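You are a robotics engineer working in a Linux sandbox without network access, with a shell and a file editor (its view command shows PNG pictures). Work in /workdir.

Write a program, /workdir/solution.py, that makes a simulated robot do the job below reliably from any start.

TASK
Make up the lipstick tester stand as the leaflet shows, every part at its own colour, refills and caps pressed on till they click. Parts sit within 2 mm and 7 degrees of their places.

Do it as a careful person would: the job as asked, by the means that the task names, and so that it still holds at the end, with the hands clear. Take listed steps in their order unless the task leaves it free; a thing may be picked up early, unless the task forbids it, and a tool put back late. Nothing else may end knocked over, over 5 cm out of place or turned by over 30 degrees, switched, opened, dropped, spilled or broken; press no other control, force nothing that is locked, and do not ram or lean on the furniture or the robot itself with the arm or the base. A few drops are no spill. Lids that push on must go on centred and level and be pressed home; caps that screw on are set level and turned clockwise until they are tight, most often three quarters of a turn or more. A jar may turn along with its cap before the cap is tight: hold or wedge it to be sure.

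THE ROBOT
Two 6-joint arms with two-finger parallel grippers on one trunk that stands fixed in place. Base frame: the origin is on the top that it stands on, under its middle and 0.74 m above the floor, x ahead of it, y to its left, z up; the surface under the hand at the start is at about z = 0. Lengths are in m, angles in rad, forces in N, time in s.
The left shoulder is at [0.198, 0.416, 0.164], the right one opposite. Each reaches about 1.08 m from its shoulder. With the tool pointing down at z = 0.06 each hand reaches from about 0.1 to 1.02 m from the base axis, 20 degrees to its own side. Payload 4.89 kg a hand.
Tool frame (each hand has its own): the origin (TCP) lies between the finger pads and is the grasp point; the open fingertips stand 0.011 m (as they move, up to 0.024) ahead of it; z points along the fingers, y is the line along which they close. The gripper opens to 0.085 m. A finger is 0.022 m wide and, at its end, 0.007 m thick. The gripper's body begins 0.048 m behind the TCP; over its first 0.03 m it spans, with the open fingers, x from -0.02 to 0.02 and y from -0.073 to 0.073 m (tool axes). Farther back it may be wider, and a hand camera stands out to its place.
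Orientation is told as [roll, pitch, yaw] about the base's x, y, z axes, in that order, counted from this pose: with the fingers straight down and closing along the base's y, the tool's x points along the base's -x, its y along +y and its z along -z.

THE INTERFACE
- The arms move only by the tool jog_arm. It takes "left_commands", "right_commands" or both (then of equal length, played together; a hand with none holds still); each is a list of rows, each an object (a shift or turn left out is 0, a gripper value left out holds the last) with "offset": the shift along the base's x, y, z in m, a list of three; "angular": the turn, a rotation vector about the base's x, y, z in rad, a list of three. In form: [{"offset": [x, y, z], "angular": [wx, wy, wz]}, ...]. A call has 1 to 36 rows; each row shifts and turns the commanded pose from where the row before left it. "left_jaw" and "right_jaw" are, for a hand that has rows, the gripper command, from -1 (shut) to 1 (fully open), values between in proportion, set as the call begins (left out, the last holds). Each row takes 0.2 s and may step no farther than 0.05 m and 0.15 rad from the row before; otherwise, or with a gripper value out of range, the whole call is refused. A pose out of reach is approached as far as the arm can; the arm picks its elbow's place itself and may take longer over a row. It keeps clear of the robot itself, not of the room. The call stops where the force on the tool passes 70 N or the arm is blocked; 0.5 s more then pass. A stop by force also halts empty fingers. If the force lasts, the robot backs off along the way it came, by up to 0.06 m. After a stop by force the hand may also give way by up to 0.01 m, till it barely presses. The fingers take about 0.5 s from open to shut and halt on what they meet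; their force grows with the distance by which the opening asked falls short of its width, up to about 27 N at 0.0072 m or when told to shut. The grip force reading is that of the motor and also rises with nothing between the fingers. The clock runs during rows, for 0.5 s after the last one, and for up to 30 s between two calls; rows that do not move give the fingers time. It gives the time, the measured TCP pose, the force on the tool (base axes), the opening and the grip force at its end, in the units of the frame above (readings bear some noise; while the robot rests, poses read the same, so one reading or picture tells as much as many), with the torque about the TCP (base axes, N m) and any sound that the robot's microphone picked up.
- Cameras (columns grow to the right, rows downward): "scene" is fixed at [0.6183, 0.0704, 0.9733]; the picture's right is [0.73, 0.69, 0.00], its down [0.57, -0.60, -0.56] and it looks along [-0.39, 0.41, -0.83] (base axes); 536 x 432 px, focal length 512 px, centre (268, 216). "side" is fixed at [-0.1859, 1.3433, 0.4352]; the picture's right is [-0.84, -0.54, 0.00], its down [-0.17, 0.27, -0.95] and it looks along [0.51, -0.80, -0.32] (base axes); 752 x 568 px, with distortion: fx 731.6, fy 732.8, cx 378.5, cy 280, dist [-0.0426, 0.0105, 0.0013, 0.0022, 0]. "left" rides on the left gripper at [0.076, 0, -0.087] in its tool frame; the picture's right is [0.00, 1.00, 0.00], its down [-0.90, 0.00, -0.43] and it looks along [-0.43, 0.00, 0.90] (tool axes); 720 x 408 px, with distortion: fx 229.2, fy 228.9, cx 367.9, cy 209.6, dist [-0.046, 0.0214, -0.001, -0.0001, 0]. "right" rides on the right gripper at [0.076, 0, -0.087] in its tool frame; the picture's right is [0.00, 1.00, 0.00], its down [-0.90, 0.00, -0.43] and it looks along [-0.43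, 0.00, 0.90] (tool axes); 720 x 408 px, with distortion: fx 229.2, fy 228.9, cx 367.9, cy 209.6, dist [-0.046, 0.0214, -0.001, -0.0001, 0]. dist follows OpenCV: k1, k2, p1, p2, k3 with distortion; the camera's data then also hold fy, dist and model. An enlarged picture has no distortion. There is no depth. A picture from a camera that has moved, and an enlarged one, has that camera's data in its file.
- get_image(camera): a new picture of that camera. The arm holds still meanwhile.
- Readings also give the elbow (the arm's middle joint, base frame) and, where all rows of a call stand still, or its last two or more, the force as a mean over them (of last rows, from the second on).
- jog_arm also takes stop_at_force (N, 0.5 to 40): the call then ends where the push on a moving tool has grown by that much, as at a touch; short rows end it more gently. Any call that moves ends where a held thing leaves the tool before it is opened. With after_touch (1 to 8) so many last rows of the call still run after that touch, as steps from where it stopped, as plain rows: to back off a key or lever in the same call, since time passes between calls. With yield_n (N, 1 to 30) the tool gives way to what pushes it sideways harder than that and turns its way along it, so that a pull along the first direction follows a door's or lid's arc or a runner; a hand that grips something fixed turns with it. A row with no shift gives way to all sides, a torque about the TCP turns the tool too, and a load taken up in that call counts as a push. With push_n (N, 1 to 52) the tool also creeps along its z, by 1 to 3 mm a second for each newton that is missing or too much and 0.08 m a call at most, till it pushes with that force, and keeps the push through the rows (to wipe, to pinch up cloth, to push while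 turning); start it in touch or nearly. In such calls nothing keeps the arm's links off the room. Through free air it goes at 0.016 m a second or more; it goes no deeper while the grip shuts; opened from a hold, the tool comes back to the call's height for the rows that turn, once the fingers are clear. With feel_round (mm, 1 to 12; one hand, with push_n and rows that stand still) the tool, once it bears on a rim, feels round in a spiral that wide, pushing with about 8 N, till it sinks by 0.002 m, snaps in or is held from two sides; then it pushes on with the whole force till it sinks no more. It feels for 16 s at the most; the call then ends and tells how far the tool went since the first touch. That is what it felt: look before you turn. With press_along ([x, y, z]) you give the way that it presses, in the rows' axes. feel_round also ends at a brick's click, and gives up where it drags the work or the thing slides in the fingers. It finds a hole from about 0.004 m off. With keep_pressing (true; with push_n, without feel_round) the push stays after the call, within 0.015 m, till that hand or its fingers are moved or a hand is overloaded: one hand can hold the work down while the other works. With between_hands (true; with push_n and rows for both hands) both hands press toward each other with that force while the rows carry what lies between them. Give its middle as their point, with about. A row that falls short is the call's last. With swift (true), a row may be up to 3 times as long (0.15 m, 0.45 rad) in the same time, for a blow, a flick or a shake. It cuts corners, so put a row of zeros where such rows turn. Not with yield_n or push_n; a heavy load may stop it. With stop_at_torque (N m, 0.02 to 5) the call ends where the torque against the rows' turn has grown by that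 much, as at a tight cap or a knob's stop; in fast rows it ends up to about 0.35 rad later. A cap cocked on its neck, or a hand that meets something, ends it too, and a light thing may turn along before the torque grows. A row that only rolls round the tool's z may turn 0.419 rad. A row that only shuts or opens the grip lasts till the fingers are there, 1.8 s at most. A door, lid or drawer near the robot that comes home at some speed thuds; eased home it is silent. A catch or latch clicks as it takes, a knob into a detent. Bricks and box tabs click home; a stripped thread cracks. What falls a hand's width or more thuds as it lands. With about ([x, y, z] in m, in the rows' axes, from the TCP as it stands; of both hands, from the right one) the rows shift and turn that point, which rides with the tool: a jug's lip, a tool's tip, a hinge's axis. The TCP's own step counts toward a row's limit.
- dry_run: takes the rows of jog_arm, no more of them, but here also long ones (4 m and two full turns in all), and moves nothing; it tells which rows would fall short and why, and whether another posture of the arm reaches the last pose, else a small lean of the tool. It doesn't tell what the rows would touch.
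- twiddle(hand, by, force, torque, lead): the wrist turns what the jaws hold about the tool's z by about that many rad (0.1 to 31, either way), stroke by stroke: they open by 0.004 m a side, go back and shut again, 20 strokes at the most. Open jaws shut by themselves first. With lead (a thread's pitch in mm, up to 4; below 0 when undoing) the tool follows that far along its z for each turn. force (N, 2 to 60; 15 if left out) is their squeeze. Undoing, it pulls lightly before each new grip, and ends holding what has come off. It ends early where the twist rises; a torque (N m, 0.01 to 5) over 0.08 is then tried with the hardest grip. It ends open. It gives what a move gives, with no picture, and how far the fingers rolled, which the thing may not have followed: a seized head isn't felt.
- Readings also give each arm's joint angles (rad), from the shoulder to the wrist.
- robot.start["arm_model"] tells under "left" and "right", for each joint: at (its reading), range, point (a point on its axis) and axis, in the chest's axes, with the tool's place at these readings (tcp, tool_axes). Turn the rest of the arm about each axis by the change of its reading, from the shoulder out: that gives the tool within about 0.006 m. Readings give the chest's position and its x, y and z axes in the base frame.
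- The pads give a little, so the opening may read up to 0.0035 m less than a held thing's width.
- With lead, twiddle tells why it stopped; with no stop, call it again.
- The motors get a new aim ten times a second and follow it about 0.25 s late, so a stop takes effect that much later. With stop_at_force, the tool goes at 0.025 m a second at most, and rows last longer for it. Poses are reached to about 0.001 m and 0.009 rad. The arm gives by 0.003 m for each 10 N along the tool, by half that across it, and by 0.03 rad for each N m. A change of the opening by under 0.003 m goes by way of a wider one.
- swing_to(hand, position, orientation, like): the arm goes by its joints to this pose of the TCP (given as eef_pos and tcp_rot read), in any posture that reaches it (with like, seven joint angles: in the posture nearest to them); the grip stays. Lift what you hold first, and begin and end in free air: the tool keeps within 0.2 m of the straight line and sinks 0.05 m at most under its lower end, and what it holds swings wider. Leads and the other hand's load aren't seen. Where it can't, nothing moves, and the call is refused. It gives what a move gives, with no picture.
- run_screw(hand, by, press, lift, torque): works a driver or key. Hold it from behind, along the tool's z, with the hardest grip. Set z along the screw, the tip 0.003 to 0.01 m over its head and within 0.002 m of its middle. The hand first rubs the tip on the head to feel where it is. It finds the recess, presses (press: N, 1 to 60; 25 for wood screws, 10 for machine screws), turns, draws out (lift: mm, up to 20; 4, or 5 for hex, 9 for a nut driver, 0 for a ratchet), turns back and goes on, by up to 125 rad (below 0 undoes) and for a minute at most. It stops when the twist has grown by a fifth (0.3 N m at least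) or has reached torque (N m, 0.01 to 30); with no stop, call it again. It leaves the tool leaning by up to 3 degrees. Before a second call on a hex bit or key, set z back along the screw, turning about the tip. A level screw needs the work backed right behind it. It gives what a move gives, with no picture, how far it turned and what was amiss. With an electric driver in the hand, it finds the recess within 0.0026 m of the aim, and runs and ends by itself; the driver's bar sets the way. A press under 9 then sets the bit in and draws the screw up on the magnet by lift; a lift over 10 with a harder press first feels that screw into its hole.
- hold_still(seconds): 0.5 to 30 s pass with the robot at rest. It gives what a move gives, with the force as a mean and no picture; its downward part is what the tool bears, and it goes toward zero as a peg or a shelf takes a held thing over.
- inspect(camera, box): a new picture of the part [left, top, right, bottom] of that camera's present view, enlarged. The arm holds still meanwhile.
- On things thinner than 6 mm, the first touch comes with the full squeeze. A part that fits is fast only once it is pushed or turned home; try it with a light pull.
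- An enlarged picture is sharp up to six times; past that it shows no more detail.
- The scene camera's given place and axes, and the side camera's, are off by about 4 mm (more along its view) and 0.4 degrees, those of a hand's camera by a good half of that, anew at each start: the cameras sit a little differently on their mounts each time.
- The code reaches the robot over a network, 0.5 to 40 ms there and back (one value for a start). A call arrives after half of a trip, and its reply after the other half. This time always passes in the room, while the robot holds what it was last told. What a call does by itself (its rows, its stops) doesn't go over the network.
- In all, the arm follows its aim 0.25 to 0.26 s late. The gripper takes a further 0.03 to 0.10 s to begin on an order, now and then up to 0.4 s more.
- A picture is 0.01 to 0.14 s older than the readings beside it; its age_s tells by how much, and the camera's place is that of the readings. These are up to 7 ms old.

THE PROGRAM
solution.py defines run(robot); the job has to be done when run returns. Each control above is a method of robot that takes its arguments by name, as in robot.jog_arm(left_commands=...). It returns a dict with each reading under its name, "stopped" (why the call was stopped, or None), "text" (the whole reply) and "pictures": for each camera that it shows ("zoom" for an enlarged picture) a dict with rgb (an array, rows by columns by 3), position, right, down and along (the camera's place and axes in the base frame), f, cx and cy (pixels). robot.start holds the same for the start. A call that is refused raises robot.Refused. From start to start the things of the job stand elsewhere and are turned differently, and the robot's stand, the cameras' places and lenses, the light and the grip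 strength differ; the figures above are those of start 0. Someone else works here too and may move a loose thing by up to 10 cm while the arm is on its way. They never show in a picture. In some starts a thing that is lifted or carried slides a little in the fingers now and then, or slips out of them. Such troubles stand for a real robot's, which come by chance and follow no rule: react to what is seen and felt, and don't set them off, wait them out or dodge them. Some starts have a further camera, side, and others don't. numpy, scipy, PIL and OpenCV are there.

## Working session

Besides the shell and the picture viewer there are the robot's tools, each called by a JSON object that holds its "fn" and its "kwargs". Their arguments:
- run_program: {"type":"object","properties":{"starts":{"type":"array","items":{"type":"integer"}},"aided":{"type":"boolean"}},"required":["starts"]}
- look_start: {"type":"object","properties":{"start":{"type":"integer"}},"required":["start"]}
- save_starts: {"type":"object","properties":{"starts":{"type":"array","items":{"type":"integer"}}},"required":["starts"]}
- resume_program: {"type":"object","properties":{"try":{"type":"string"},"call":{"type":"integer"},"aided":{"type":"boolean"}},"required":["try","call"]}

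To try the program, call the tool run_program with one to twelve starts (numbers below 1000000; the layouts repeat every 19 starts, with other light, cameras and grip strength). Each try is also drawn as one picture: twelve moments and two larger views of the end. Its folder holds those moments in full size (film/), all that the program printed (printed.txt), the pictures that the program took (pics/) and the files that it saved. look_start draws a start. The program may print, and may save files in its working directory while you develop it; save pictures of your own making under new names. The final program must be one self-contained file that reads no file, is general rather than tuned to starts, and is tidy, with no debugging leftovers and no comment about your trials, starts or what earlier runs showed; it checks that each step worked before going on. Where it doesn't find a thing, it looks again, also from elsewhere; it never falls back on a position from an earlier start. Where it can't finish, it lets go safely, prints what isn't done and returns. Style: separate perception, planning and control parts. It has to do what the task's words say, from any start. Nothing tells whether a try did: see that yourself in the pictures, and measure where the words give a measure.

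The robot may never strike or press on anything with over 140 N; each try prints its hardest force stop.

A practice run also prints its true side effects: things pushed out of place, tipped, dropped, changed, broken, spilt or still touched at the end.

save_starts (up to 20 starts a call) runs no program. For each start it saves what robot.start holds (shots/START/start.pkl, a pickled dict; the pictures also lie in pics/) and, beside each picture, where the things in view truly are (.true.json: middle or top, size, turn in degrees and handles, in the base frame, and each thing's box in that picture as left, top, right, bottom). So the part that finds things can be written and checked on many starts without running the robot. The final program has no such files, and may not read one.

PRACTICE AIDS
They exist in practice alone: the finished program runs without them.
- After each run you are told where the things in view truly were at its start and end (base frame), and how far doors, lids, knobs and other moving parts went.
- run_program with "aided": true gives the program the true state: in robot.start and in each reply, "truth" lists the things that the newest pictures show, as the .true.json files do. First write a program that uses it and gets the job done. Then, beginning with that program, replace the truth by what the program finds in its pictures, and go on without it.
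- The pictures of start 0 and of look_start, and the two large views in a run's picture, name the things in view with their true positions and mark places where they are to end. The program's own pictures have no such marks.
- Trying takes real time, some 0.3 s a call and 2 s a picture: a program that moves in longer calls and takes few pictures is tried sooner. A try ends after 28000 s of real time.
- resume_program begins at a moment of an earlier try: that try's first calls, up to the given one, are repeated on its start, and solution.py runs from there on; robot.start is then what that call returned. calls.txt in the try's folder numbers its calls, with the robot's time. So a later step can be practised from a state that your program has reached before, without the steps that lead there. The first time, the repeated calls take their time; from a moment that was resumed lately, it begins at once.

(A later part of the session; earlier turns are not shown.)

```bash
cd /workdir && cat src/f_plan.py
```

```text
# ======================================================================================
# Planning
# ======================================================================================

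GRIP_FROM = {"case": 0.018, "refill": 0.0235, "cap": 0.018, "sign": 0.074}
LYING_HEIGHT = {"case": 0.011, "refill": 0.0105, "cap": 0.0105}
LIKE_TURNS = {"case": 4, "refill": 24, "cap": 24, "sign": 2}
WIDE, AJAR = 0.018, 0.009
HOVER, SAFE_HEIGHT = 0.06, 0.115
MARGINS = (0.0, 0.003, 0.006, 0.009, 0.015, 0.024)
FINGER_COST = np.array([np.inf, 8, 3, 1.2, 0.5, 0.1, 0])
BODY_COST = np.array([np.inf, 20, 8, 3, 1.5, 0.4, 0])
SET_DOWN_COST, LAY_DOWN_COST = 5.0, 15.0


@functools.lru_cache(maxsize=64)
def hand_skin(opening):
    """Points on the fingers, and on the rest of the hand."""
    solids = hand_solids(opening)
    return (np.concatenate([s.skin(0.005) for s in solids if s.high > -0.025]),
            np.concatenate([s.skin(0.011) for s in solids if s.high <= -0.025]))


@dataclass(eq=False)
class Hold:
    """A way to hold a part: the tool's pose in its frame, and the opening on the way there."""
    pose: np.ndarray
    opening: float
    doubt: float
    turns: int
    lean: float
    fits: bool


def make_hold(part, lean, bite=0.009, start=None, play=WIDE, askew=False):
    """The tool leans about its closing line; the pads begin at a height on the part and bite so far past its axis."""
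    kind, rotation = part.kind, turn(np.radians(lean) * Y) @ DOWN
    height = (start or GRIP_FROM[kind]) + bite * abs(rotation[2, 2]) + PAD_HALF_WIDTH * abs(rotation[0, 2])
    pose = frame(height * Z + (bite - tip_reach(WIDTH[kind])) * rotation[:, 2], rotation)
    shallow = max(0.009 - bite - 0.008 * abs(rotation[2, 2]) * (abs(lean) > 42), 0)
    edge_on = kind == "sign" and lean > -5
    doubt = 200 * shallow + 20 * (0.009 - bite) + 200 * (WIDE - play) + 3 * askew + bool(start) + 2 * edge_on
    return Hold(pose, WIDTH[kind] * (1.4 if askew else 1) + play, doubt, 24 if askew else LIKE_TURNS[kind], lean,
                not start and not askew and -30 <= lean <= 76)


def usual_holds(part):
    leans = (0, 10, -10, 20, -20, 30, -30, 40) + (() if part.kind == "sign" else (50, 60, 68, 75, -45, -55))
    bites = (0.009,) if part.tilt < 0.3 else (0.009, 0.006, 0.004, 0.0025, 0.001)
    return [make_hold(part, lean, bite) for lean in leans for bite in bites]


def awkward_holds(part):
    """Holds for a part that is hard to get at; most are only good for moving it to a better place."""
    if part.kind == "sign":
        return []
    if part.tilt < 0.3:
        return [make_hold(part, lean, bite, None, play, askew) for lean in (-45, -30, -15, 0, 15, 30, 40, 50, 60)
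                for play in (WIDE, AJAR) for bite, askew in ((0.009, False), (0.005, False), (0.001, False), (0.009, True), (-0.004, False))
                if part.kind == "case" or (bite > 0.002 and not askew)]
    if part.tilt > np.pi - 0.3:
        return [make_hold(part, side * lean, 0.009, start, play) for side in (1, -1) for lean in range(104, 150, 8)
                for start in (0.002, 0.008) for play in (WIDE, AJAR)]
    return [make_hold(part, side * lean, bite, start, play) for side in (1, -1) for lean in range(44, 140, 8)
            for bite in (0.009, 0.006, 0.004, 0.0025, 0.001) for start in (None, 0.016, 0.010, 0.004) for play in (WIDE, AJAR)]


def like_poses(part, count):
    """The poses that differ from a part's own by equal turns about its axis."""
    return part.pose @ standing(np.zeros(3), np.arange(count) * 2 * np.pi / count)


def backed(poses, distance):
    return poses @ frame(-distance * Z)


def rise(part):
    """How far a part has to go straight up to come free."""
    return 0.012 if part.corners[:, 2].min() < 0.003 else 0.03


def clamped(part, tool, opening):
    """A part as the closing fingers leave it: midway between them and square to their pads, or a case by two corners."""
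    inside = np.linalg.inv(tool) @ part.pose
    axis = unit(inside[:3, 2] * (1, 0, 1))
    squared = frame(carry(inside, HEIGHT[part.kind] / 2 * Z[None])[0] * (1, 0, 1) - HEIGHT[part.kind] / 2 * axis,
                    np.stack([np.cross(Y, axis), Y, axis], -1))
    askew = part.kind == "case" and opening > WIDTH["case"] + 0.005
    return replace(part, pose=tool @ squared @ standing(np.zeros(3), askew * np.pi / 4))


def nearest_like(goal, pose):
    """Of the poses that look the same as a goal, the one nearest to this pose."""
    spin = bearing((axes(goal.pose).T @ axes(pose))[:, 1]) - np.pi / 2
    spin -= wrap(spin, 2 * np.pi / LIKE_TURNS[goal.kind]) * (goal.kind in ("case", "sign"))
    return goal.pose @ standing(np.zeros(3), spin)


def load_points(part, tool):
    """Points on a held part, in the tool's frame."""
    return carry(np.linalg.inv(tool), part.skin(0.008))


def survey_pose(base, reach, azimuth, height):
    """The tool pointing down, with the wide side of the picture along the arm."""
    return pointing_down(base * (1, 1, 0) + reach * heading(azimuth) + height * Z, azimuth - np.pi / 2)


def next_part(scene, base, setbacks):
    """The part to do next: of the first unfinished step, the one with the fewest setbacks and the nearest seat.

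    A cap that will stand in the shoulder's way goes last in its step.
    """
    def rank(key):
        reach = norm((scene.seat(*key).middle - base)[:2])
        return setbacks[key] // 3, key[0] == "cap" and reach < 0.21, reach
    return next((min(set(step) - scene.seated, key=rank) for step in STEPS if not scene.seated.issuperset(step)), None)


class Planner:
    """Chooses grasps, places and routes that keep clear of the robot's body and of what stands on the table."""

    def __init__(self, arm, others, scene, part_key=None):
        self.arm, self.others, self.scene = arm, others, scene
        self.heights = scene.relief(part_key)
        self.grown = np.array([cv2.dilate(self.heights, disc(margin)) for margin in MARGINS + (0.045,)])
        points = np.concatenate([thing.skin(0.015) for thing in scene.things(part_key) if thing.kind != "stand"] + [np.zeros((0, 3))])
        self.tall = points[(points[:, 2] > 0.07) & (norm(points - arm.base) < 0.3)]

    def room(self, points, layers=slice(len(MARGINS))):
        """How many of the margins all points (in the last but one axis) keep."""
        cells = np.clip(np.int32(TABLE_GRID.cells(points) + 0.5), 0, np.array(TABLE_GRID.shape[::-1]) - 1)
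        return (points[..., 2] > self.grown[layers][:, cells[..., 1], cells[..., 0]] + 0.0012).all(-1).sum(0)

    def shoulder_cost(self, q, points):
        gap = self.arm.shoulder_gap(q, points)
        return np.where(gap > 0.002, 5 * ramp(gap, 0.022, 0.002), np.inf)

    def cost(self, poses, opening, load=None):
        """What each tool pose costs for being near to things; infinite where it is not allowed."""
        if len(poses) > 600:
            return np.concatenate([self.cost(some, opening, load) for some in np.array_split(poses, len(poses) // 300)])
        fingers, body = hand_skin(round(opening, 3))
        cost = np.full(len(poses), np.inf)
        index = np.flatnonzero(self.room(carry(poses, square(PAD_HALF_WIDTH, opening / 2) + tip_reach(opening) * Z), slice(1)))
        q = self.arm.joints(poses[index])
        gap = self.arm.clearance(np.nan_to_num(q, nan=9.0), opening, self.others)
        index, q, gap = (a[gap > 0.003] for a in (index, q, gap))
        wrist = np.concatenate([np.linspace(a, b, 5, axis=-2) - r * Z for a, b, r in self.arm.capsules(q)[6:9]], -2)
        cost[index] = (2 * ramp(gap, 0.025, 0.007) + 8 * ramp(gap, 0.007, 0.003) + self.shoulder_cost(q, self.tall)
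                       + np.where(self.room(wrist, slice(-1, None)), 0, np.inf) + BODY_COST[self.room(carry(poses[index], body))])
        if load is not None:
            cost[index] += self.shoulder_cost(q, carry(poses[index], load))
            fingers = np.concatenate([fingers, load])
        cost[index] += FINGER_COST[self.room(carry(poses[index], fingers))]
        return cost

    def worst(self, stages):
        """The greatest cost of each candidate over several stages, each given as poses and opening."""
        cost = np.zeros(len(stages[0][0]))
        for poses, opening in stages:
            good = np.isfinite(cost)
            cost[good] = np.maximum(cost[good], self.cost(poses[good], opening))
        return cost

    def effort(self, poses, q):
        """A small cost for leaning the tool and for moving the joints far."""
        lean = np.arccos(np.clip(-poses[:, 2, 2], -1, 1))
        return lean + 0.5 * ramp(-poses[:, 2, 0], 0, 1) + 0.15 * np.nan_to_num(abs(self.arm.joints(poses) - q).max(-1))

    def picks(self, part, holds, q):
        """For each hold that can be had: its cost, the best tool pose for it, and the hold; the cheapest first."""
        found = []
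        for opening, turns in sorted({(hold.opening, hold.turns) for hold in holds}):
            group = [hold for hold in holds if (hold.opening, hold.turns) == (opening, turns)]
            poses = (like_poses(part, turns) @ np.array([hold.pose for hold in group])[:, None]).reshape(-1, 4, 4)
            cost = self.worst([(poses, WIDTH[part.kind]), (poses, opening), (shifted(poses, rise(part) * Z), WIDTH[part.kind])]
                              + [(backed(poses, HOVER * share), opening) for share in (0.3, 0.6, 1)]) + self.effort(poses, q)
            found += [(costs.min() + hold.doubt, options[costs.argmin()], hold) for hold, costs, options
                      in zip(group, cost.reshape(-1, turns), poses.reshape(-1, turns, 4, 4)) if np.isfinite(costs.min())]
        return sorted(found, key=lambda pick: pick[0])

    def lowering(self, poses, kind, lift, q):
        """The cost of lowering a held part to each of these tool poses, letting go and rising again."""
        return self.worst([(shifted(poses, lift * share * Z), WIDTH[kind] + AJAR) for share in (0, 0.3, 0.6, 1)]) + self.effort(poses, q)

    def fitting(self, part, hold, q):
        """The cost of pressing a held part home, and the best pose of the part for that."""
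        goals = like_poses(self.scene.seat(*part.key), LIKE_TURNS[part.kind])
        cost = self.lowering(goals @ hold, part.kind, SAFE_HEIGHT - SEAT[part.kind], q)
        marks = carry(np.linalg.inv(shifted(goals @ hold, 0.03 * Z)), swatch_middles(self.scene.stand.pose)).reshape(-1, 3)
        hidden = np.any([solid.hides(CAMERA_EYE, marks, 0.005) for solid in hand_solids(WIDTH[part.kind])[1:]], 0)
        cost += 0.3 * hidden.reshape(-1, 4).sum(1) + 2 * ramp(hold[2, 2], -0.6, -0.25)
        cost += self.shoulder_cost(np.nan_to_num(self.arm.joints(goals @ hold)), self.scene.seat(*part.key).skin(0.015))
        return cost.min(), goals[cost.argmin()]

    def pressing(self, part, q):
        """The best way to grip a part that stands in its seat, in the form that transfer gives."""
        picks = self.picks(part, [make_hold(part, lean, play=AJAR) for lean in (0, 15, -15, 30, -30, 45)], q)
        return (*picks[0][1:], True) if picks else None

    def free_spots(self, near, count=3):
        """Places on the table with room all round, within easy reach, the nearest first."""
        room = cv2.distanceTransform(np.uint8(self.scene.table & (self.heights == 0)), cv2.DIST_L2, 5) * TABLE_GRID.cell
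        cells = np.argwhere(room[::4, ::4] > 0.03) * 4
        points = np.c_[TABLE_GRID.low + TABLE_GRID.cell * cells[:, ::-1], np.zeros(len(cells))]
        reach = norm((points - self.arm.base)[:, :2])
        cost = norm(points - near) + 12 * np.maximum(0.08 - room[tuple(cells.T)], 0) + 5 * np.maximum(abs(reach - 0.36) - 0.1, 0)
        spots = []
        for point in points[np.argsort(cost)[:400]]:
            if len(spots) < count and all(norm(point - spot) > 0.05 for spot in spots):
                spots.append(point)
        return spots

    def setting_down(self, part, hold, q):
        """The cost of putting a held part on a free spot, standing or else lying, and its pose there."""
        spots = np.array(self.free_spots(part.middle * (1, 1, 0))).reshape(-1, 1, 3)
        yaws = np.radians(np.arange(0, 360, 15))
        upright = standing(spots, yaws).reshape(-1, 4, 4)
        level = turn(np.pi / 2 * Y) @ turn(np.multiply.outer(np.arange(4) * np.pi / 2, Z))
        lying = (standing(spots + LYING_HEIGHT[part.kind] * Z, yaws)[:, :, None]
                 @ frame(-HEIGHT[part.kind] / 2 * X, level)).reshape(-1, 4, 4)
        goals = np.concatenate([upright, lying])
        outward = dot(goals[:, :3, 2], unit((origin(goals) - self.arm.base) * (1, 1, 0)))
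        cost = self.lowering(goals @ hold, part.kind, 0.04, q) + np.where(goals[:, 2, 2] > 0.5, 0, LAY_DOWN_COST - 3 * outward)
        return (cost.min(), goals[cost.argmin()]) if len(goals) else (np.inf, None)

    def transfer(self, part, q, reluctance=0.0):
        """The best way to take a part: its cost, then the tool's pose, the hold and whether it can go home in that hold."""
        least, best, detour = np.inf, None, None
        for holds in (usual_holds, awkward_holds):
            picks = self.picks(part, holds(part), q) if least > SET_DOWN_COST + 3 else []
            for cost, pose, hold in picks:
                if hold.fits and cost < least:
                    cost += self.fitting(part, hold.pose, self.arm.joints(pose))[0]
                    if cost < least:
                        least, best = cost, (pose, hold, True)
            if part.kind == "sign" or least < SET_DOWN_COST + 2:
                continue
            upright = replace(part, pose=np.eye(4))
            detour = detour or SET_DOWN_COST + reluctance + min(20, *(self.fitting(part, hold.pose, q)[0] for hold in usual_holds(upright)))
            for cost, pose, hold in list({pick[2].lean: pick for pick in picks[::-1]}.values()):
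                if cost + detour < least:
                    cost += detour + self.setting_down(part, hold.pose, self.arm.joints(pose))[0]
                    if cost < least:
                        least, best = cost, (pose, hold, False)
        return least, best

    def climbs(self, pose, height, opening, load):
        """The best way from a pose up to where the hand and its load pass over everything, and its cost."""
        points = np.concatenate(hand_skin(round(opening, 3)) + (() if load is None else (load,)))
        up = max(0.0, height - carry(pose, points)[:, 2].min())
        out = unit((origin(pose) - self.arm.base) * (1, 1, 0))
        ways = [between(pose, shifted(pose, up * Z + far * out), 8) for far in (0, 0.03, 0.06, 0.1, 0.15, -0.04, -0.08)]
        ways += [between(pose, backed(pose, far), 8) for far in (0.06, 0.12) if far * -pose[2, 2] >= up]
        costs = self.cost(np.concatenate(ways), opening, load).reshape(len(ways), 8)
        stuck = np.logical_and.accumulate(np.isinf(costs), 1) & (np.arange(8) < 5) & np.isfinite(self.arm.joints(np.array(ways))).all(-1)
        costs = np.where(stuck, 100, costs)[:, 1:].mean(1) + 2 * norm(origin(np.array(ways)[:, -1]) - origin(pose))
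        return ways[costs.argmin()], costs.min()

    def route(self, start, goal, opening, load=None):
        """Legs of tool poses from start to goal: straight if it is near, else up, across by the joints and down."""
        direct = between(start, goal, 8)
        if norm(origin(goal) - origin(start)) < 0.07 and norm(rotvec(axes(goal) @ axes(start).T)) < 0.5:
            if np.isfinite(self.cost(direct[1:], opening, load)).all():
                return [direct]
        best = (np.inf, None)
        for height in (SAFE_HEIGHT + 0.015, 0.18, 0.24, 0.30):
            (up, first), (down, last) = (self.climbs(pose, height, opening, load) for pose in (start, goal))
            if not np.isfinite(first + last):
                continue
            ends = self.arm.joints(np.array([up[-1], down[-1]]))
            for stops in self.detours(ends, height):
                across = self.arm.links(np.concatenate([np.linspace(a, b, int(abs(b - a).max() / 0.05) + 2)[1:]
                                                        for a, b in zip(stops, stops[1:])]))["pose"]
                cost = self.cost(across, opening, load).max() + 0.3 * len(stops) + 5 * height
                best = min(best, (cost, [up, across, between(down[-1], goal, 8)]), key=lambda b: b[0])
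                if best[0] < 3.5:
                    return best[1]
        return best[1]

    def detours(self, ends, height):
        """Joint postures to pass through: none, then ones with the tool upright at an easy reach."""
        yield ends
        for reach in (0.32, 0.42):
            easy = self.arm.joints(pointing_down(self.arm.base * (1, 1, 0) + reach * X + (height + 0.07) * Z, 0.0))
            first, last = (np.r_[end[0], easy[1:5], end[5]] for end in ends)
            yield ends[0], (first + last) / 2, ends[1]
            yield ends[0], first, last, ends[1]

    def viewpoints(self, point, opening, q, count, height, load=None):
        """Tool poses from which the camera looks down on a point from different sides."""
        yaws, aside = (a.ravel() for a in np.meshgrid(np.radians(np.arange(0, 360, 20)), (0.0, 0.06, 0.12, 0.18)))
        out = unit((point - self.arm.base) * (1, 1, 0))
        poses = pointing_down(point * (1, 1, 0) + height * Z + aside[:, None] * out + 0.02 * heading(yaws), yaws)
        eyes = carry(poses, CAMERA_EYE[None])[:, 0]
        sight = np.einsum("nji,nj->ni", axes(poses), unit(point - eyes))
        cost = self.cost(poses, opening, load) + self.effort(poses, q) + 10 * aside + 12 * ramp(-sight[:, 0], 0.45, 0.65)
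        chosen = []
        while len(chosen) < count and np.isfinite(cost.min()):
            chosen.append(poses[cost.argmin()])
            cost = cost + 6 * ramp(norm(eyes - eyes[cost.argmin()]), 0.15, 0.0)
        return chosen
```

```bash
cd /workdir && cat src/g_hand.py src/h_job.py | head -330
```

```text
# ======================================================================================
# Control
# ======================================================================================

FAST, GENTLE, SLOW, CREEP = 0.045, 0.02, 0.005, 0.001
PARKED = np.array([0.5, 0.0, 1.05, 2.62, np.pi / 2])


class Trouble(Exception):
    """A step did not go as planned; the robot has to look again."""


class Hand:
    """One arm with its gripper and its camera."""

    def __init__(self, robot, name):
        self.robot, self.name, self.arm = robot, name, Arm(name, robot.start)
        self.reply, self.clicked = robot.start, False
        self.aim = self.pose
        self.camera = Camera(robot.start["pictures"][name], self.pose)

    @property
    def pose(self):
        return frame(self.reply[self.name + "_eef_pos"], Rotation.from_euler("xyz", self.reply[self.name + "_tcp_rot"]).as_matrix() @ DOWN)

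    @property
    def q(self):
        return np.array(self.reply[self.name + "_joint angles"])[Arm.JOINTS]

    @property
    def opening(self):
        return self.reply[self.name + "_gripper_width"]

    @property
    def force(self):
        return np.array(self.reply[self.name + "_force"])

    def play(self, rows, **options):
        """Runs rows of jog_arm; tells whether they ran to their end."""
        for first in range(0, len(rows), 36):
            self.reply = self.robot.jog_arm(**{self.name + "_commands": rows[first:first + 36]}, **options)
            self.clicked |= any(sound in str(self.reply.get("heard")) for sound in ("snap", "click"))
            if self.reply["stopped"] or any("out of reach" in key for key in self.reply):
                self.aim = self.pose
                return False
        return True

    def rows_along(self, path, step):
        """Rows of even length that lead from the present aim through the poses of a path."""
        poses = np.concatenate([self.aim[None], path])
        shifts, turns = np.diff(origin(poses), axis=0), rotvec(axes(poses[1:]) @ np.swapaxes(axes(poses[:-1]), 1, 2))
        done = np.r_[0, np.cumsum(np.maximum(norm(shifts) / step, norm(turns) / min(0.14, 0.03 + 4 * step)) + 1e-9)]
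        at = np.interp(np.linspace(0, done[-1], int(done[-1]) + 2), done, np.arange(len(poses)))
        leg = np.minimum(at.astype(int), len(path) - 1)
        share = (at - leg)[:, None]
        places, rotations = origin(poses[leg]) + share * shifts[leg], turn(share * turns[leg]) @ axes(poses[leg])
        self.aim = path[-1]
        return [{"offset": shift.tolist(), "angular": spin.tolist()}
                for shift, spin in zip(np.diff(places, axis=0), rotvec(rotations[1:] @ np.swapaxes(rotations[:-1], 1, 2)))]

    def travel(self, legs):
        """Moves through free air, gently on the legs up and down and fast across; tells whether it arrived."""
        rows = []
        for k, leg in enumerate(legs):
            rows += self.rows_along(leg, FAST if k == 1 else GENTLE) + [{}]
        if self.play(rows) and norm(origin(self.pose) - origin(legs[-1][-1])) < 0.012:
            return True
        self.aim = self.pose
        return False

    def swing(self, *goals):
        """Moves through free air by the joints."""
        stops = self.arm.joints(np.array([self.aim, *goals]))
        path = self.arm.links(np.concatenate([np.linspace(a, b, 30)[1:] for a, b in zip(stops, stops[1:])]))["pose"]
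        return self.play(self.rows_along(path, FAST) + [{}])

    def shift_to(self, goal, step, **options):
        """Moves straight to a pose, and learns from where the tool ends how it follows its aim."""
        arrived = self.play(self.rows_along(goal[None], step), **options)
        if arrived and step <= SLOW and norm(origin(self.pose) - origin(goal)) < 0.003:
            self.aim = frame(origin(goal) + 0.3 * (origin(self.pose) - origin(goal)), axes(self.pose))
        return arrived

    def feel_round(self):
        """With the held part bearing on a rim, feels round for the hole."""
        self.play([{}] * 3, push_n=8, feel_round=5, press_along=[0, 0, -1])
        self.aim = self.pose

    def set_opening(self, opening):
        self.play([{}, {}], **{self.name + "_jaw": float(np.clip(2 * opening / FULL_OPENING - 1, -1, 1))})

    def view(self, points=None):
        """A new picture: the whole one, or enlarged round some points of the room."""
        if points is None:
            picture = self.robot.get_image(camera=self.name)["pictures"][self.name]
        else:
            picture = self.robot.inspect(camera=self.name, box=self.box_round(points))["pictures"]["zoom"]
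        return View(picture, self.pose, self.opening, self.camera, self.arm.capsules(self.q)[:5])

    def box_round(self, points):
        picture = self.robot.start["pictures"][self.name]
        size = np.array(picture["rgb"].shape[1::-1])
        inside = carry(np.linalg.inv(self.pose), points) - CAMERA_EYE
        seen = inside @ self.camera.mount
        pixels = picture["f"] * seen[:, :2] / np.maximum(seen[:, 2:], 0.02) + (picture["cx"], picture["cy"])
        low, high = np.clip(pixels.min(0) - 14, 0, size), np.clip(pixels.max(0) + 14, 0, size)
        half = size / 2 * np.clip(((high - low) / size).max(), 0.33, 0.95)
        middle = np.clip((low + high) / 2, half, size - half)
        return [int(v) for v in np.r_[middle - half, middle + half]]


SURVEY_RINGS = ((0.30, 0.24, np.linspace(110, -85, 8)), (0.48, 0.30, np.linspace(-72, 75, 7)))
FAR_RING = (0.70, 0.30, (-48, -62))
PRESSES = (5, 12, 17, 24)
MOST_SETBACKS = 9


class Job:
    """The steps of the leaflet, each checked by eye and by feel."""

    def __init__(self, robot):
        self.hand, self.idle = Hand(robot, "left"), Hand(robot, "right")
        self.scene, self.others = None, TRUNK
        self.held, self.in_hand = None, None
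        self.lost, self.setbacks, self.doubts, self.moves = set(), Counter(), Counter(), Counter()

    # ----- Looking

    def park_idle_arm(self):
        """Raises the right arm out of the left one's way."""
        last = np.r_[PARKED, self.idle.q[5]]
        first = np.r_[self.idle.q[0], last[1:3], last[2] + 0.6, last[4:]]
        self.idle.swing(*self.idle.arm.links(np.array([first, last]))["pose"])
        self.others = TRUNK + self.idle.arm.capsules(self.idle.q)

    def ring_views(self, ring, earlier=()):
        """Views from a circle round the arm's base, as far as it lies over the table and can be reached."""
        reach, height, azimuths = ring
        views = []
        for azimuth in np.radians(azimuths):
            pose = survey_pose(self.hand.arm.base, reach, azimuth, height)
            below = origin(pose) * (1, 1, 0) + circle(0.08, 12)
            if self.scene:
                if not self.scene.table[footprint(below)].any() or not self.try_to_go(pose):
                    continue
            elif not earlier or max(view.sample("table", below).mean() for view in earlier) > 0.2:
                self.hand.swing(pose)
            else:
                continue
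            views.append(self.hand.view())
        return views

    def views_of(self, thing, count, height, zoom=False):
        """Views of a thing from several sides."""
        poses = self.planner().viewpoints(thing.middle, self.hand.opening, self.hand.q, count, height, self.load())
        return [self.hand.view(thing.corners if zoom else None) for pose in poses if self.try_to_go(pose)]

    def first_survey(self):
        """Finds the stand, the parts and the clutter, and calibrates the camera on the stand."""
        camera, base = self.hand.camera, self.hand.arm.base
        views = self.ring_views(SURVEY_RINGS[0])
        camera.balance(views)
        views += self.ring_views(SURVEY_RINGS[1], views)
        stand, colours = find_stand(views)
        if not stand:
            views += self.ring_views(FAR_RING, views)
            stand, colours = find_stand(views)
        if not stand:
            raise Trouble("the stand is not to be seen")
        stand = calibrate(camera, stand, best_views(views, stand.middle, 6))
        self.scene = survey_scene(views, stand, colours, [base, self.idle.arm.base])
        places = [(part.middle - base)[:2] for part in self.scene.loose.values()]
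        if len(places) < sum(map(len, STEPS)) or any(norm(place) > 0.56 and place[1] < 0 for place in places):
            views += self.ring_views(FAR_RING)
            self.scene = survey_scene(views, stand, colours, [base, self.idle.arm.base])
        close = self.views_of(stand, 3, 0.17, zoom=True)
        if all(see_stand(view, self.scene) for view in close):
            self.scene.stand = calibrate(camera, stand, close + best_views(views, stand.middle, 3))
        else:
            self.find_stand_again()

    def find_stand_again(self):
        """Looks down on the stand; tells whether it has moved."""
        last = self.scene.stand
        for count in (1, 3):
            stand = locate_stand(self.views_of(last, count, 0.24), self.scene)
            if stand:
                self.scene.stand = stand
                self.scene.stand = see_stand(self.hand.view(stand.corners), self.scene, self.held and self.carried) or stand
                return norm(stand.corners - last.corners).max() > 0.003
        raise Trouble("the stand is not to be seen")

    def search(self, key):
        """Looks for a part: first round where it was, then all over the table."""
        scene, last = self.scene, self.scene.loose.get(key)
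        for everywhere in (False, True) if last else (True,):
            views = sum(map(self.ring_views, (*SURVEY_RINGS, FAR_RING)), []) if everywhere else self.views_of(last, 4, 0.2)
            if len(views) < 2:
                continue
            scene.stand = locate_stand(views, scene) or scene.stand
            found = [find_sign(views)] if key[0] == "sign" else find_parts(views, scene)
            found = [part for part in found if part and part.score > (0.5 if part.key != key else 0.25 if everywhere else 0.35)]
            scene.note(found)
            if any(part.key == key for part in found):
                return
            if last and norm(last.middle - scene.seat(*key).middle) < 0.15 or everywhere:
                seated = see_seated(key, self.stand_views(), scene)
                if seated:
                    return scene.note([seated])
        raise Trouble("a part is not to be seen")

    def stand_views(self):
        """Close views of the stand and of all that is in it."""
        views = self.views_of(replace(self.scene.stand, kind="display"), 3, 0.19, zoom=True)
        seen = [see_stand(view, self.scene) for view in views]
        if not views or not all(seen):
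            self.find_stand_again()
            return self.views_of(replace(self.scene.stand, kind="display"), 3, 0.19, zoom=True)
        self.scene.stand = fit_edges(self.scene.stand, views, "xyw", self.scene.fixtures()[1:])
        return views

    def review(self):
        """Looks whether all that was seated is still home; what is not has to be done again."""
        views, good = self.stand_views(), True
        for key in self.scene.topmost():
            seen = see_seated(key, views, self.scene)
            if not is_home(seen, self.scene) and self.doubts[key, "review"] < 2:
                self.doubts[key, "review"] += 1
                self.scene.loose[key] = seen or self.scene.seat(*key)
                self.scene.seated.remove(key)
                self.lost |= set() if seen else {key}
                good = False
        return good

    # ----- Moving

    def planner(self, key=None):
        return Planner(self.hand.arm, self.others, self.scene, key or (self.held.key if self.held else None))

    @property
    def carried(self):
        """The held part where it is now."""
        return replace(self.held, pose=self.hand.pose @ self.in_hand)

    def load(self):
        return load_points(self.carried, self.hand.pose) if self.held else None

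    def try_to_go(self, goal):
        """Travels to a tool pose, if there is a free way."""
        legs = self.planner().route(self.hand.aim, goal, self.hand.opening, self.load())
        if legs:
            arrived = self.hand.travel(legs)
            self.check_grip()
            if not arrived:
                raise Trouble("the arm did not get where it was sent")
        return bool(legs)

    def go(self, goal):
        if not self.try_to_go(goal):
            raise Trouble("there is no free way")

    def check_grip(self):
        """Notes where a part left the fingers, if it has."""
        if self.held and not max(WIDTH[self.held.kind] - 0.0045, 0.0015) < self.hand.opening < WIDTH[self.held.kind] + 0.011:
            part, self.held = self.carried, None
            self.scene.loose[part.key] = replace(part, pose=shifted(part.pose, -part.corners[:, 2].min() * Z))
            raise Trouble("the part is not in the fingers")

    def doubt(self, part, why):
        """Gives up an attempt over a doubtful picture; after two of them, a part that searches keep finding is trusted."""
        self.doubts[part.key, why] += 1
        if self.doubts[part.key, why] <= 2 or part.score < 0.45:
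            self.scene.rejected += [part] * (part.score < 0.45)
            raise Trouble(why)
        return part

    # ----- Handling

    def approach(self, key):
        """Brings the open fingers before a loose part; gives the part, the tool's pose for the grip, and the plan's last word."""
        hand, part = self.hand, self.scene.loose[key]
        for _ in range(4):
            planner = self.planner(key)
            plan = planner.pressing(part, hand.q) if self.scene.over_seat(part) else planner.transfer(part, hand.q, 8.0 * self.moves[key])[1]
            if plan is None:
                raise Trouble("there is no way to take the part")
            pose, hold, direct = plan
            if abs(hand.opening - hold.opening) > 0.002:
                hand.set_opening(hold.opening)
            self.go(backed(pose, HOVER))
            if self.scene.over_seat(part):
                return part, pose, direct
            seen = see_loose(part, hand.view(None if key[0] == "sign" else part.corners), self.scene)
            seen = seen or self.doubt(part, "the part is not where it was")
            self.scene.note([replace(seen, score=part.score)])
            if norm(seen.middle - part.middle) < 0.005 and norm(rotvec(axes(seen.pose) @ axes(part.pose).T)) < 0.15:
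                return self.scene.loose[key], seen.pose @ np.linalg.inv(part.pose) @ pose, direct
            part = self.scene.loose[key]
        raise Trouble("the part does not hold still")

    def grip(self, part, pose):
        """Closes the fingers on a part and sees how it sits in them; backs off if anything is amiss."""
        hand, opening = self.hand, self.hand.opening
        hand.shift_to(backed(pose, HOVER - 0.01), SLOW)
        try:
            if not hand.shift_to(backed(pose, 0.008), SLOW, stop_at_force=4) or not hand.shift_to(pose, 2 * CREEP, stop_at_force=4):
                if norm(origin(hand.pose) - origin(pose)) > 0.004:
                    raise Trouble("the fingers met something")
            hand.set_opening(0)
            if not max(WIDTH[part.kind] - 0.0045, 0.0015) < hand.opening < WIDTH[part.kind] + 0.011:
                raise Trouble("the fingers did not close on the part")
            part = clamped(part, hand.pose, hand.opening)
            self.held = see_gripped(part, hand.view(part.corners)) or self.doubt(part, "the part is not seen in the fingers")
            self.in_hand = np.linalg.inv(hand.pose) @ self.held.pose
        except Trouble:
            hand.set_opening(opening)
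            hand.shift_to(backed(pose, HOVER), SLOW)
            raise

    def look_at_held(self, view):
        seen = see_held(self.carried, view) or self.carried
        self.in_hand = np.linalg.inv(view.tool) @ seen.pose

    def let_go(self, lift):
        """Opens the fingers a little and draws them straight up."""
        self.scene.loose[self.held.key] = self.carried
        self.hand.set_opening(max(self.hand.opening, WIDTH[self.held.kind]) + AJAR)
        self.held = None
```

```bash
cd /workdir && cat src/g_hand.py src/h_job.py | tail -n +331; cat dev/rec.py; cat dev/rl.py; cat dev/lg.sh dev/tr.py dev/sh.py
```

```text
        self.hand.shift_to(shifted(self.hand.aim, 0.015 * Z), SLOW)
        self.hand.shift_to(shifted(self.hand.aim, (lift - 0.015) * Z), GENTLE)

    def set_down(self):
        """Stands or lays the held part on a free spot of the table, or else puts it back where it was."""
        goal = self.held.pose
        if self.held.kind != "sign":
            cost, spot = self.planner().setting_down(self.carried, np.linalg.inv(self.in_hand), self.hand.q)
            goal = spot if np.isfinite(cost) else goal
        self.moves[self.held.key] += 1
        self.go(shifted(goal, 0.04 * Z) @ np.linalg.inv(self.in_hand))
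        self.look_at_held(self.hand.view(self.carried.corners))
        pose, part = goal @ np.linalg.inv(self.in_hand), replace(self.held, pose=goal)
        if self.hand.shift_to(shifted(pose, 0.008 * Z), SLOW, stop_at_force=3):
            self.hand.shift_to(shifted(pose, -0.004 * Z), CREEP, stop_at_force=2)
        self.let_go(0.04)
        self.scene.note([part])

    def line_up(self):
        """Brings the held part just over its seat; gives the tool's pose with the part home."""
        hand, kind, key = self.hand, self.held.kind, self.held.key
        goal, stand_checked = None, False
        for _ in range(8):
            hold = np.linalg.inv(self.in_hand)
            if goal is None:
                (cost, goal), height = self.planner().fitting(self.held, hold, hand.q), SAFE_HEIGHT
                if not np.isfinite(cost):
                    raise Trouble("the part cannot go home in this hold")
            pose = shifted(goal, (height - SEAT[kind]) * Z) @ hold
            if height == SAFE_HEIGHT:
                self.go(pose)
            else:
                hand.shift_to(frame(origin(pose) * (1, 1, 0) + origin(hand.aim)[2] * Z, axes(pose)), SLOW)
                hand.shift_to(pose, SLOW, stop_at_force=4)
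                self.check_grip()
            view = hand.view(np.concatenate([self.carried.corners, swatch_middles(self.scene.stand.pose)]))
            self.look_at_held(view)
            stand = see_stand(view, self.scene, self.carried)
            if not stand_checked and (stand is None or stand is self.scene.stand and height == SAFE_HEIGHT):
                stand_checked, goal = not self.find_stand_again(), None
                continue
            self.scene.stand = stand or self.scene.stand
            goal = nearest_like(self.scene.seat(*key), self.carried.pose)
            change = np.linalg.inv(pose) @ shifted(goal, (height - SEAT[kind]) * Z) @ np.linalg.inv(self.in_hand)
            if norm(origin(change)) > 0.006 or norm(rotvec(axes(change))) > 0.08:
                goal = None
            elif height == SAFE_HEIGHT:
                height = MOUTH[kind] + 0.008
            else:
                hand.shift_to(shifted(goal, (MOUTH[kind] + 0.003 - SEAT[kind]) * Z) @ np.linalg.inv(self.in_hand), 2 * CREEP)
                return goal @ np.linalg.inv(self.in_hand)
        raise Trouble("the part does not line up")

    def press_home(self, home):
        """Lowers the held part into its seat and presses until it is home or clicks; tells whether it did."""
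        hand, snaps, felt_round = self.hand, self.held.kind in ("refill", "cap"), False
        hand.clicked, presses = False, list(PRESSES)
        while presses:
            touched = not hand.shift_to(shifted(home, -0.008 * Z), CREEP, stop_at_force=presses.pop(0))
            self.check_grip()
            short = origin(hand.pose)[2] - origin(home)[2]
            if not touched or hand.clicked and snaps or short < 0.003 and not snaps:
                return touched or hand.clicked
            if short > 0.008:
                if felt_round:
                    return False
                felt_round = True
                hand.feel_round()
                self.check_grip()
                home = frame(origin(hand.pose) * (1, 1, 0) + origin(home)[2] * Z, axes(home))
                presses = list(PRESSES)
            elif not snaps and len(presses) < len(PRESSES) - 1:
                return True
        return True

    def release(self):
        """Lets go of a part in its seat, and sees that it is home."""
        key, scene = self.held.key, self.scene
        self.let_go(0.05 if key[0] in ("cap", "sign") else SAFE_HEIGHT - SEAT[key[0]] - 0.03)
        view = self.hand.view(np.concatenate([scene.seat(*key).corners, swatch_middles(scene.stand.pose)]))
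        scene.stand = see_stand(view, scene, scene.seat(*key)) or scene.stand
        seen = see_seated(key, [view], scene)
        if not is_home(seen, scene):
            seen = see_seated(key, self.stand_views(), scene)
        if not is_home(seen, scene) and self.doubts[key, "release"] < 2:
            self.doubts[key, "release"] += 1
            if seen is None:
                raise Trouble("the part is not in its seat")
            return scene.note([seen])
        scene.seated.add(key)
        del scene.loose[key]

    def bring_home(self, key):
        """One attempt: takes a part, and either presses it home or puts it where it can be taken better."""
        hand = self.hand
        if key in self.lost or key not in self.scene.loose:
            self.search(key)
            self.lost.discard(key)
        part, pose, direct = self.approach(key)
        self.grip(part, pose)
        if self.scene.over_seat(part):
            self.press_home(shifted(hand.aim, (SEAT[key[0]] - origin(part.pose)[2]) * Z))
            return self.release()
        hand.shift_to(shifted(hand.aim, rise(part) * Z), SLOW)
        self.check_grip()
        if not direct:
            return self.set_down()
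        for _ in range(2):
            if self.press_home(self.line_up()):
                return self.release()
            hand.shift_to(shifted(hand.aim, (MOUTH[key[0]] + 0.02 - origin(self.carried.pose)[2]) * Z), SLOW)
            self.check_grip()
        self.set_down()
        self.review()
        raise Trouble("the part does not go in")

    def empty_hand(self):
        """After a trouble: puts down what the fingers still hold."""
        for _ in range(2):
            with contextlib.suppress(Trouble):
                if self.held:
                    self.set_down()
        if self.held:
            self.hand.shift_to(shifted(self.hand.aim, -self.carried.corners[:, 2].min() * Z), SLOW, stop_at_force=3)
            self.let_go(0.06)

    def work(self):
        self.park_idle_arm()
        self.first_survey()
        while True:
            key = next_part(self.scene, self.hand.arm.base, self.setbacks)
            if key is None and self.review() or self.setbacks[key] + self.moves[key] // 2 >= MOST_SETBACKS:
                return
            try:
                if key:
                    self.bring_home(key)
            except Trouble:
                self.setbacks[key] += 1
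                self.lost.add(key)
                self.empty_hand()


def run(robot):
    job = Job(robot)
    try:
        job.work()
    except Trouble as trouble:
        print("Stopped:", trouble)
    undone = [" ".join(key[::-1]).strip() for step in STEPS for key in step if not job.scene or key not in job.scene.seated]
    print("Not done: " + ", ".join(undone) if undone else "The tester stand is made up.")


# ---- practice recorder
import pickle, time as _time, traceback
LOG, CALLS, TRUTH, EVENTS = [], [], {}, []
def _tn(t): return {'case':'%s lipstick case','cap':'%s-topped cap','refill':'%s lipstick refill','sign':'%scream header sign','stand':'%sblack tester stand'}[t.kind]%t.colour
def _f(v, k=1000, d=1): return '(' + ' '.join(('%.' + str(d) + 'f') % (k * x) for x in v) + ')'
def _log(*a, loud=False):
    line = '#%d %.0fs ' % (len(CALLS), next((x[2]['time'] for x in CALLS[::-1] if 'time' in x[2]), 0)) + ' '.join(map(str, a)); LOG.append(line)
    if loud: print(line)
class _Rec:
    def __init__(self, robot): self.robot, self.start, self.Refused = robot, robot.start, robot.Refused
    def __getattr__(self, name):
        def call(**k):
            r = getattr(self.robot, name)(**k); s = dict(r)
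            s['pictures'] = {c: dict(p, rgb=cv2.imencode('.jpg', p['rgb'], [cv2.IMWRITE_JPEG_QUALITY, 98, cv2.IMWRITE_JPEG_SAMPLING_FACTOR, cv2.IMWRITE_JPEG_SAMPLING_FACTOR_444])[1]) for c, p in (r.get('pictures') or {}).items()}
            CALLS.append((name, k, s))
            for t in r.get('truth', []) or []: TRUTH[t['name']] = t
            if name == 'jog_arm' and (r['stopped'] or r.get('heard') or 'stop_at_force' in k or 'push_n' in k):
                _log('  jog', {a: b for a, b in k.items() if 'commands' not in a}, _f(r['left_eef_pos']), 'F', _f(r['left_force'], 1), 'w%.1f' % (1e3 * r['left_gripper_width']), r.get('heard') or '', (r['stopped'] or '').replace('stopped in row', 'STOP').replace('(left hand): ', '').replace('the force on the tool changed by as much as was asked', 'touch').split(';')[0][:110], [x for x in r if ' ' in x and 'joint' not in x and 'chest' not in x and 'stop' not in x] or '')
            return r
        return call
def _err(t):
    T = TRUTH.get(_tn(t))
    return 'err ' + _f(t.middle - T['centre']) + ' tilt %.0f/%d' % (np.degrees(t.tilt), T['tilt']) if T else ''
def _watch(name, show):
    fn = globals()[name]
    def w(*a, **k):
        r = fn(*a, **k); _log(' ', name, show(r, *a))
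        views = [x for y in a for x in (y if isinstance(y, list) else [y]) if isinstance(x, View)]
        if views:
            EVENTS.append((name, len(CALLS), [replace(x, clutter=None, table=None, loose=dict(x.loose), seated=set(x.seated)) if isinstance(x, Scene) else None if isinstance(x, (View, list)) else x for x in a],
                       r, (views[0].tool, views[0].opening, dict(vars(views[0].camera))), dict(TRUTH), [(v.call, v.tool, v.opening) for v in views]))
        return r
    globals()[name] = w
_vinit = View.__init__
def _vi(self, *a): _vinit(self, *a); self.call = len(CALLS)
View.__init__ = _vi
def _d(r, t): return 'None' if r is None else '%s s%.2f d%s a%s %s' % (r.name, r.score, _f(r.middle - t.middle), _f(rotvec(axes(r.pose) @ axes(t.pose).T), 57.3), _err(r))
for n in ('see_loose', 'see_held', 'see_gripped'): _watch(n, lambda r, p, *a: _d(r, p))
_watch('see_stand', lambda r, v, s, *a: 'same' if r is s.stand else _d(r, s.stand)); _watch('locate_stand', lambda r, v, s: _d(r, s.stand))
_watch('see_seated', lambda r, k, v, s: '%d %s' % (len(v), _d(r, s.seat(*k))))
_ps = lambda ps: '; '.join('%s %.2f %s' % (p.name, p.score, _err(p) or _f(p.middle, 1, 3) + ' t%.0f' % np.degrees(p.tilt)) for p in ps if p)
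_watch('find_parts', lambda r, *a: _ps(r)); _watch('find_sign', lambda r, *a: _ps([r]))
def _method(cls, name, show=None, loud=False):
    fn = getattr(cls, name)
    def w(self, *a, **k):
        if not show: _log(name, [x for x in a if isinstance(x, tuple)] or '', loud=loud)
        r = fn(self, *a, **k)
        if show: _log(' ', name, show(self, r, *a))
        return r
    setattr(cls, name, w)
for n in ('bring_home', 'line_up', 'press_home', 'release', 'review', 'stand_views', 'find_stand_again', 'set_down', 'search'): _method(Job, n)
_method(Hand, 'feel_round', loud=True)
_method(Planner, 'transfer', lambda s, r, p, *a: 'c%.1f' % r[0] + (' lean %.0f doubt %.1f direct %s' % (r[1][1].lean, r[1][1].doubt, r[1][2]) if r[1] else ''))
def _surveyed(s, r):
    import zlib; pickle.dump(zlib.compress(pickle.dumps((s.scene.clutter, s.scene.table))), open('maps.pkl', 'wb'))
    return 'cam %s %s' % (_f(s.hand.camera.offset - s.hand.camera.told), _f(s.hand.camera.twist))
_method(Job, 'first_survey', _surveyed)
def _tinit(self, *a): Exception.__init__(self, *a); _log('TROUBLE', *a, loud=sum('TROUBLE' in l for l in LOG) < 5)
Trouble.__init__ = _tinit
_run = run
def run(robot):
    t0 = _time.process_time()
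    try: _run(_Rec(robot))
    except Exception: print(traceback.format_exc()[-900:])
    finally:
        import resource; _log('end cpu %.0f rss %d' % (_time.process_time() - t0, resource.getrusage(0).ru_maxrss // 1024), loud=True); open('log.txt', 'w').write('\n'.join(LOG) + '\n')
        def plain(x):
            if isinstance(x, (Thing, Scene)): return (type(x).__name__, {k: plain(v) for k, v in vars(x).items()})
            if isinstance(x, dict): return {k: plain(v) for k, v in x.items()}
            return type(x)(plain(v) for v in x) if isinstance(x, (list, tuple)) else x
        pickle.dump(dict(calls=CALLS, events=plain(EVENTS), start=dict(robot.start)), open('rec.pkl', 'wb'))
import sys,pickle,cv2,glob,numpy as np
sys.path.insert(0,'/workdir'); sys.path.insert(0,'/workdir/dev')
import core as c
from lib import overlay,tname,mont
def unplain(x):
    if isinstance(x,tuple) and len(x)==2 and x[0] in('Thing','Scene') and isinstance(x[1],dict):
        f={k:unplain(v) for k,v in x[1].items()}; o=object.__new__(getattr(c,x[0])); o.__dict__.update(f); return o
    if isinstance(x,dict): return {k:unplain(v) for k,v in x.items()}
    return type(x)(unplain(v) for v in x) if isinstance(x,(list,tuple)) else x
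def decode(p): return cv2.imread(p['file'])[...,::-1].copy() if 'file' in p else cv2.imdecode(p['rgb'],1)
class Run:
    def __init__(s,name):
        s.name=name
        d=pickle.load(open(glob.glob(f'/workdir/runs/{name}*/rec.pkl')[0] if not name[-1].isdigit() else f'/workdir/runs/{name}/rec.pkl','rb')); s.calls,s.start=d['calls'],d['start']; s.events=unplain(d['events'])
        F=sorted(glob.glob(f'/workdir/runs/{name}/pics/*.png')); F=[f for f in F if not f.split('/')[-1].startswith('000')]
        P=[p for _,_,r in s.calls for p in r['pictures'].values()]
        if len(F)==len(P):
            for f,p in zip(F,P): p['file']=f
    def pic(s,n,cam=None):
        P=s.calls[n-1][2]['pictures']; p=dict(P[cam] if cam else list(P.values())[0]); p['rgb']=decode(p); return p
    def view(s,e):
        cam=object.__new__(c.Camera); cam.__dict__.update(e[4][2]); return c.View(s.pic(e[1]),e[4][0],e[4][1],cam)
    def views(s,e):
        cam=object.__new__(c.Camera); cam.__dict__.update(e[4][2]); arm=c.Arm('left',s.start); return [c.View(s.pic(n),t,o,cam,arm.capsules(arm.joints(t))[:5]) for n,t,o in e[6]]
    def scene(s,e):
        import zlib; sc=[x for x in e[2] if isinstance(x,c.Scene)][0]; sc.clutter,sc.table=pickle.loads(zlib.decompress(pickle.load(open(f'/workdir/runs/{s.name}/maps.pkl','rb')))); return sc
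    def ev(s,name,n=None): return [e for e in s.events if e[0]==name and (n is None or e[1]==n)]
class Done(Exception): pass
class Fake:
    """Plays the recorded replies back, whatever is asked."""
    def __init__(s,R,upto): s.R,s.n,s.upto,s.start=R,0,upto,R.start
    class Refused(Exception): pass
    def __getattr__(s,name):
        def call(**k):
            if s.n>=s.upto: raise Done()
            n,_,r=s.R.calls[s.n]; s.n+=1
            if n!=name: raise Done('diverged at %d: %s/%s'%(s.n,name,n))
            return dict(r,pictures={a:dict(p,rgb=decode(p)) for a,p in r['pictures'].items()})
        return call
def replay(name,upto,mod=c):
    R=Run(name); job=mod.Job(Fake(R,upto))
    try: job.work()
    except (Done,mod.Trouble) as e: print("done",e)
    return R,job
#!/bin/sh
# lg.sh RUN FROM TO : log lines in a range of calls
awk -v a=$2 -v b=$3 '{n=substr($1,2)+0; if(n>=a&&n<=b) print}' /workdir/runs/$1/log.txt | sed "s/{'stop_at_force': \([0-9.]*\)}/f\1/; s/  */ /g; s/ tilt / t/" | cut -c1-${4:-170}
from rl import *
# prints every change of the true place of things that are not in the hand
for n in sys.argv[1:]:
    R=Run(n); last={}; q=None
    for i,(name,k,r) in enumerate(R.calls):
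        if 'left_eef_pos' in r: p=np.array(r['left_eef_pos']); w=r['left_gripper_width']
        for t in (r.get('truth') or []) if r['pictures'] else []:
            x=np.array(t['centre']); key=t['name']+('' if t['name']!='leaflet' else str(x[1]>0.2))
            held=np.linalg.norm(x-p)<0.065 and w<0.026
            if key in last and np.linalg.norm(x-last[key][0])>0.0025 and not held and not last[key][2] and 'leaflet' not in key: print(n,'#%d-%d'%(last[key][1],i+1),t['name'],last[key][0],x,t['tilt'])
            last[key]=(x,i+1,held)
from rl import *
# sh.py run:call ... : shows the recorded events with overlays
ims=[]
for a in sys.argv[2:]:
    n,ks=a.split(':'); R=Run(n)
    for k in map(int,ks.split(',')):
        es=[e for e in R.events if e[1]==k]
        if es:
            v=R.view(es[0]); th=[e[3] for e in es if isinstance(e[3],c.Thing)]
            im=overlay(v,th) if th else (255*(v.rgb[...,::-1]/255.)**.7).astype('u1')
        else: im=(255*(R.pic(k)['rgb'][...,::-1]/255.)**.7).astype('u1')
        im=np.ascontiguousarray(im); cv2.putText(im,'%s #%d'%(n[9:],k),(4,22),0,.7,(0,255,255),2); ims.append(im)
cols=int(sys.argv[1]); mont(ims,'/workdir/v/a.png',cols,w=min(720,1290//cols))
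```

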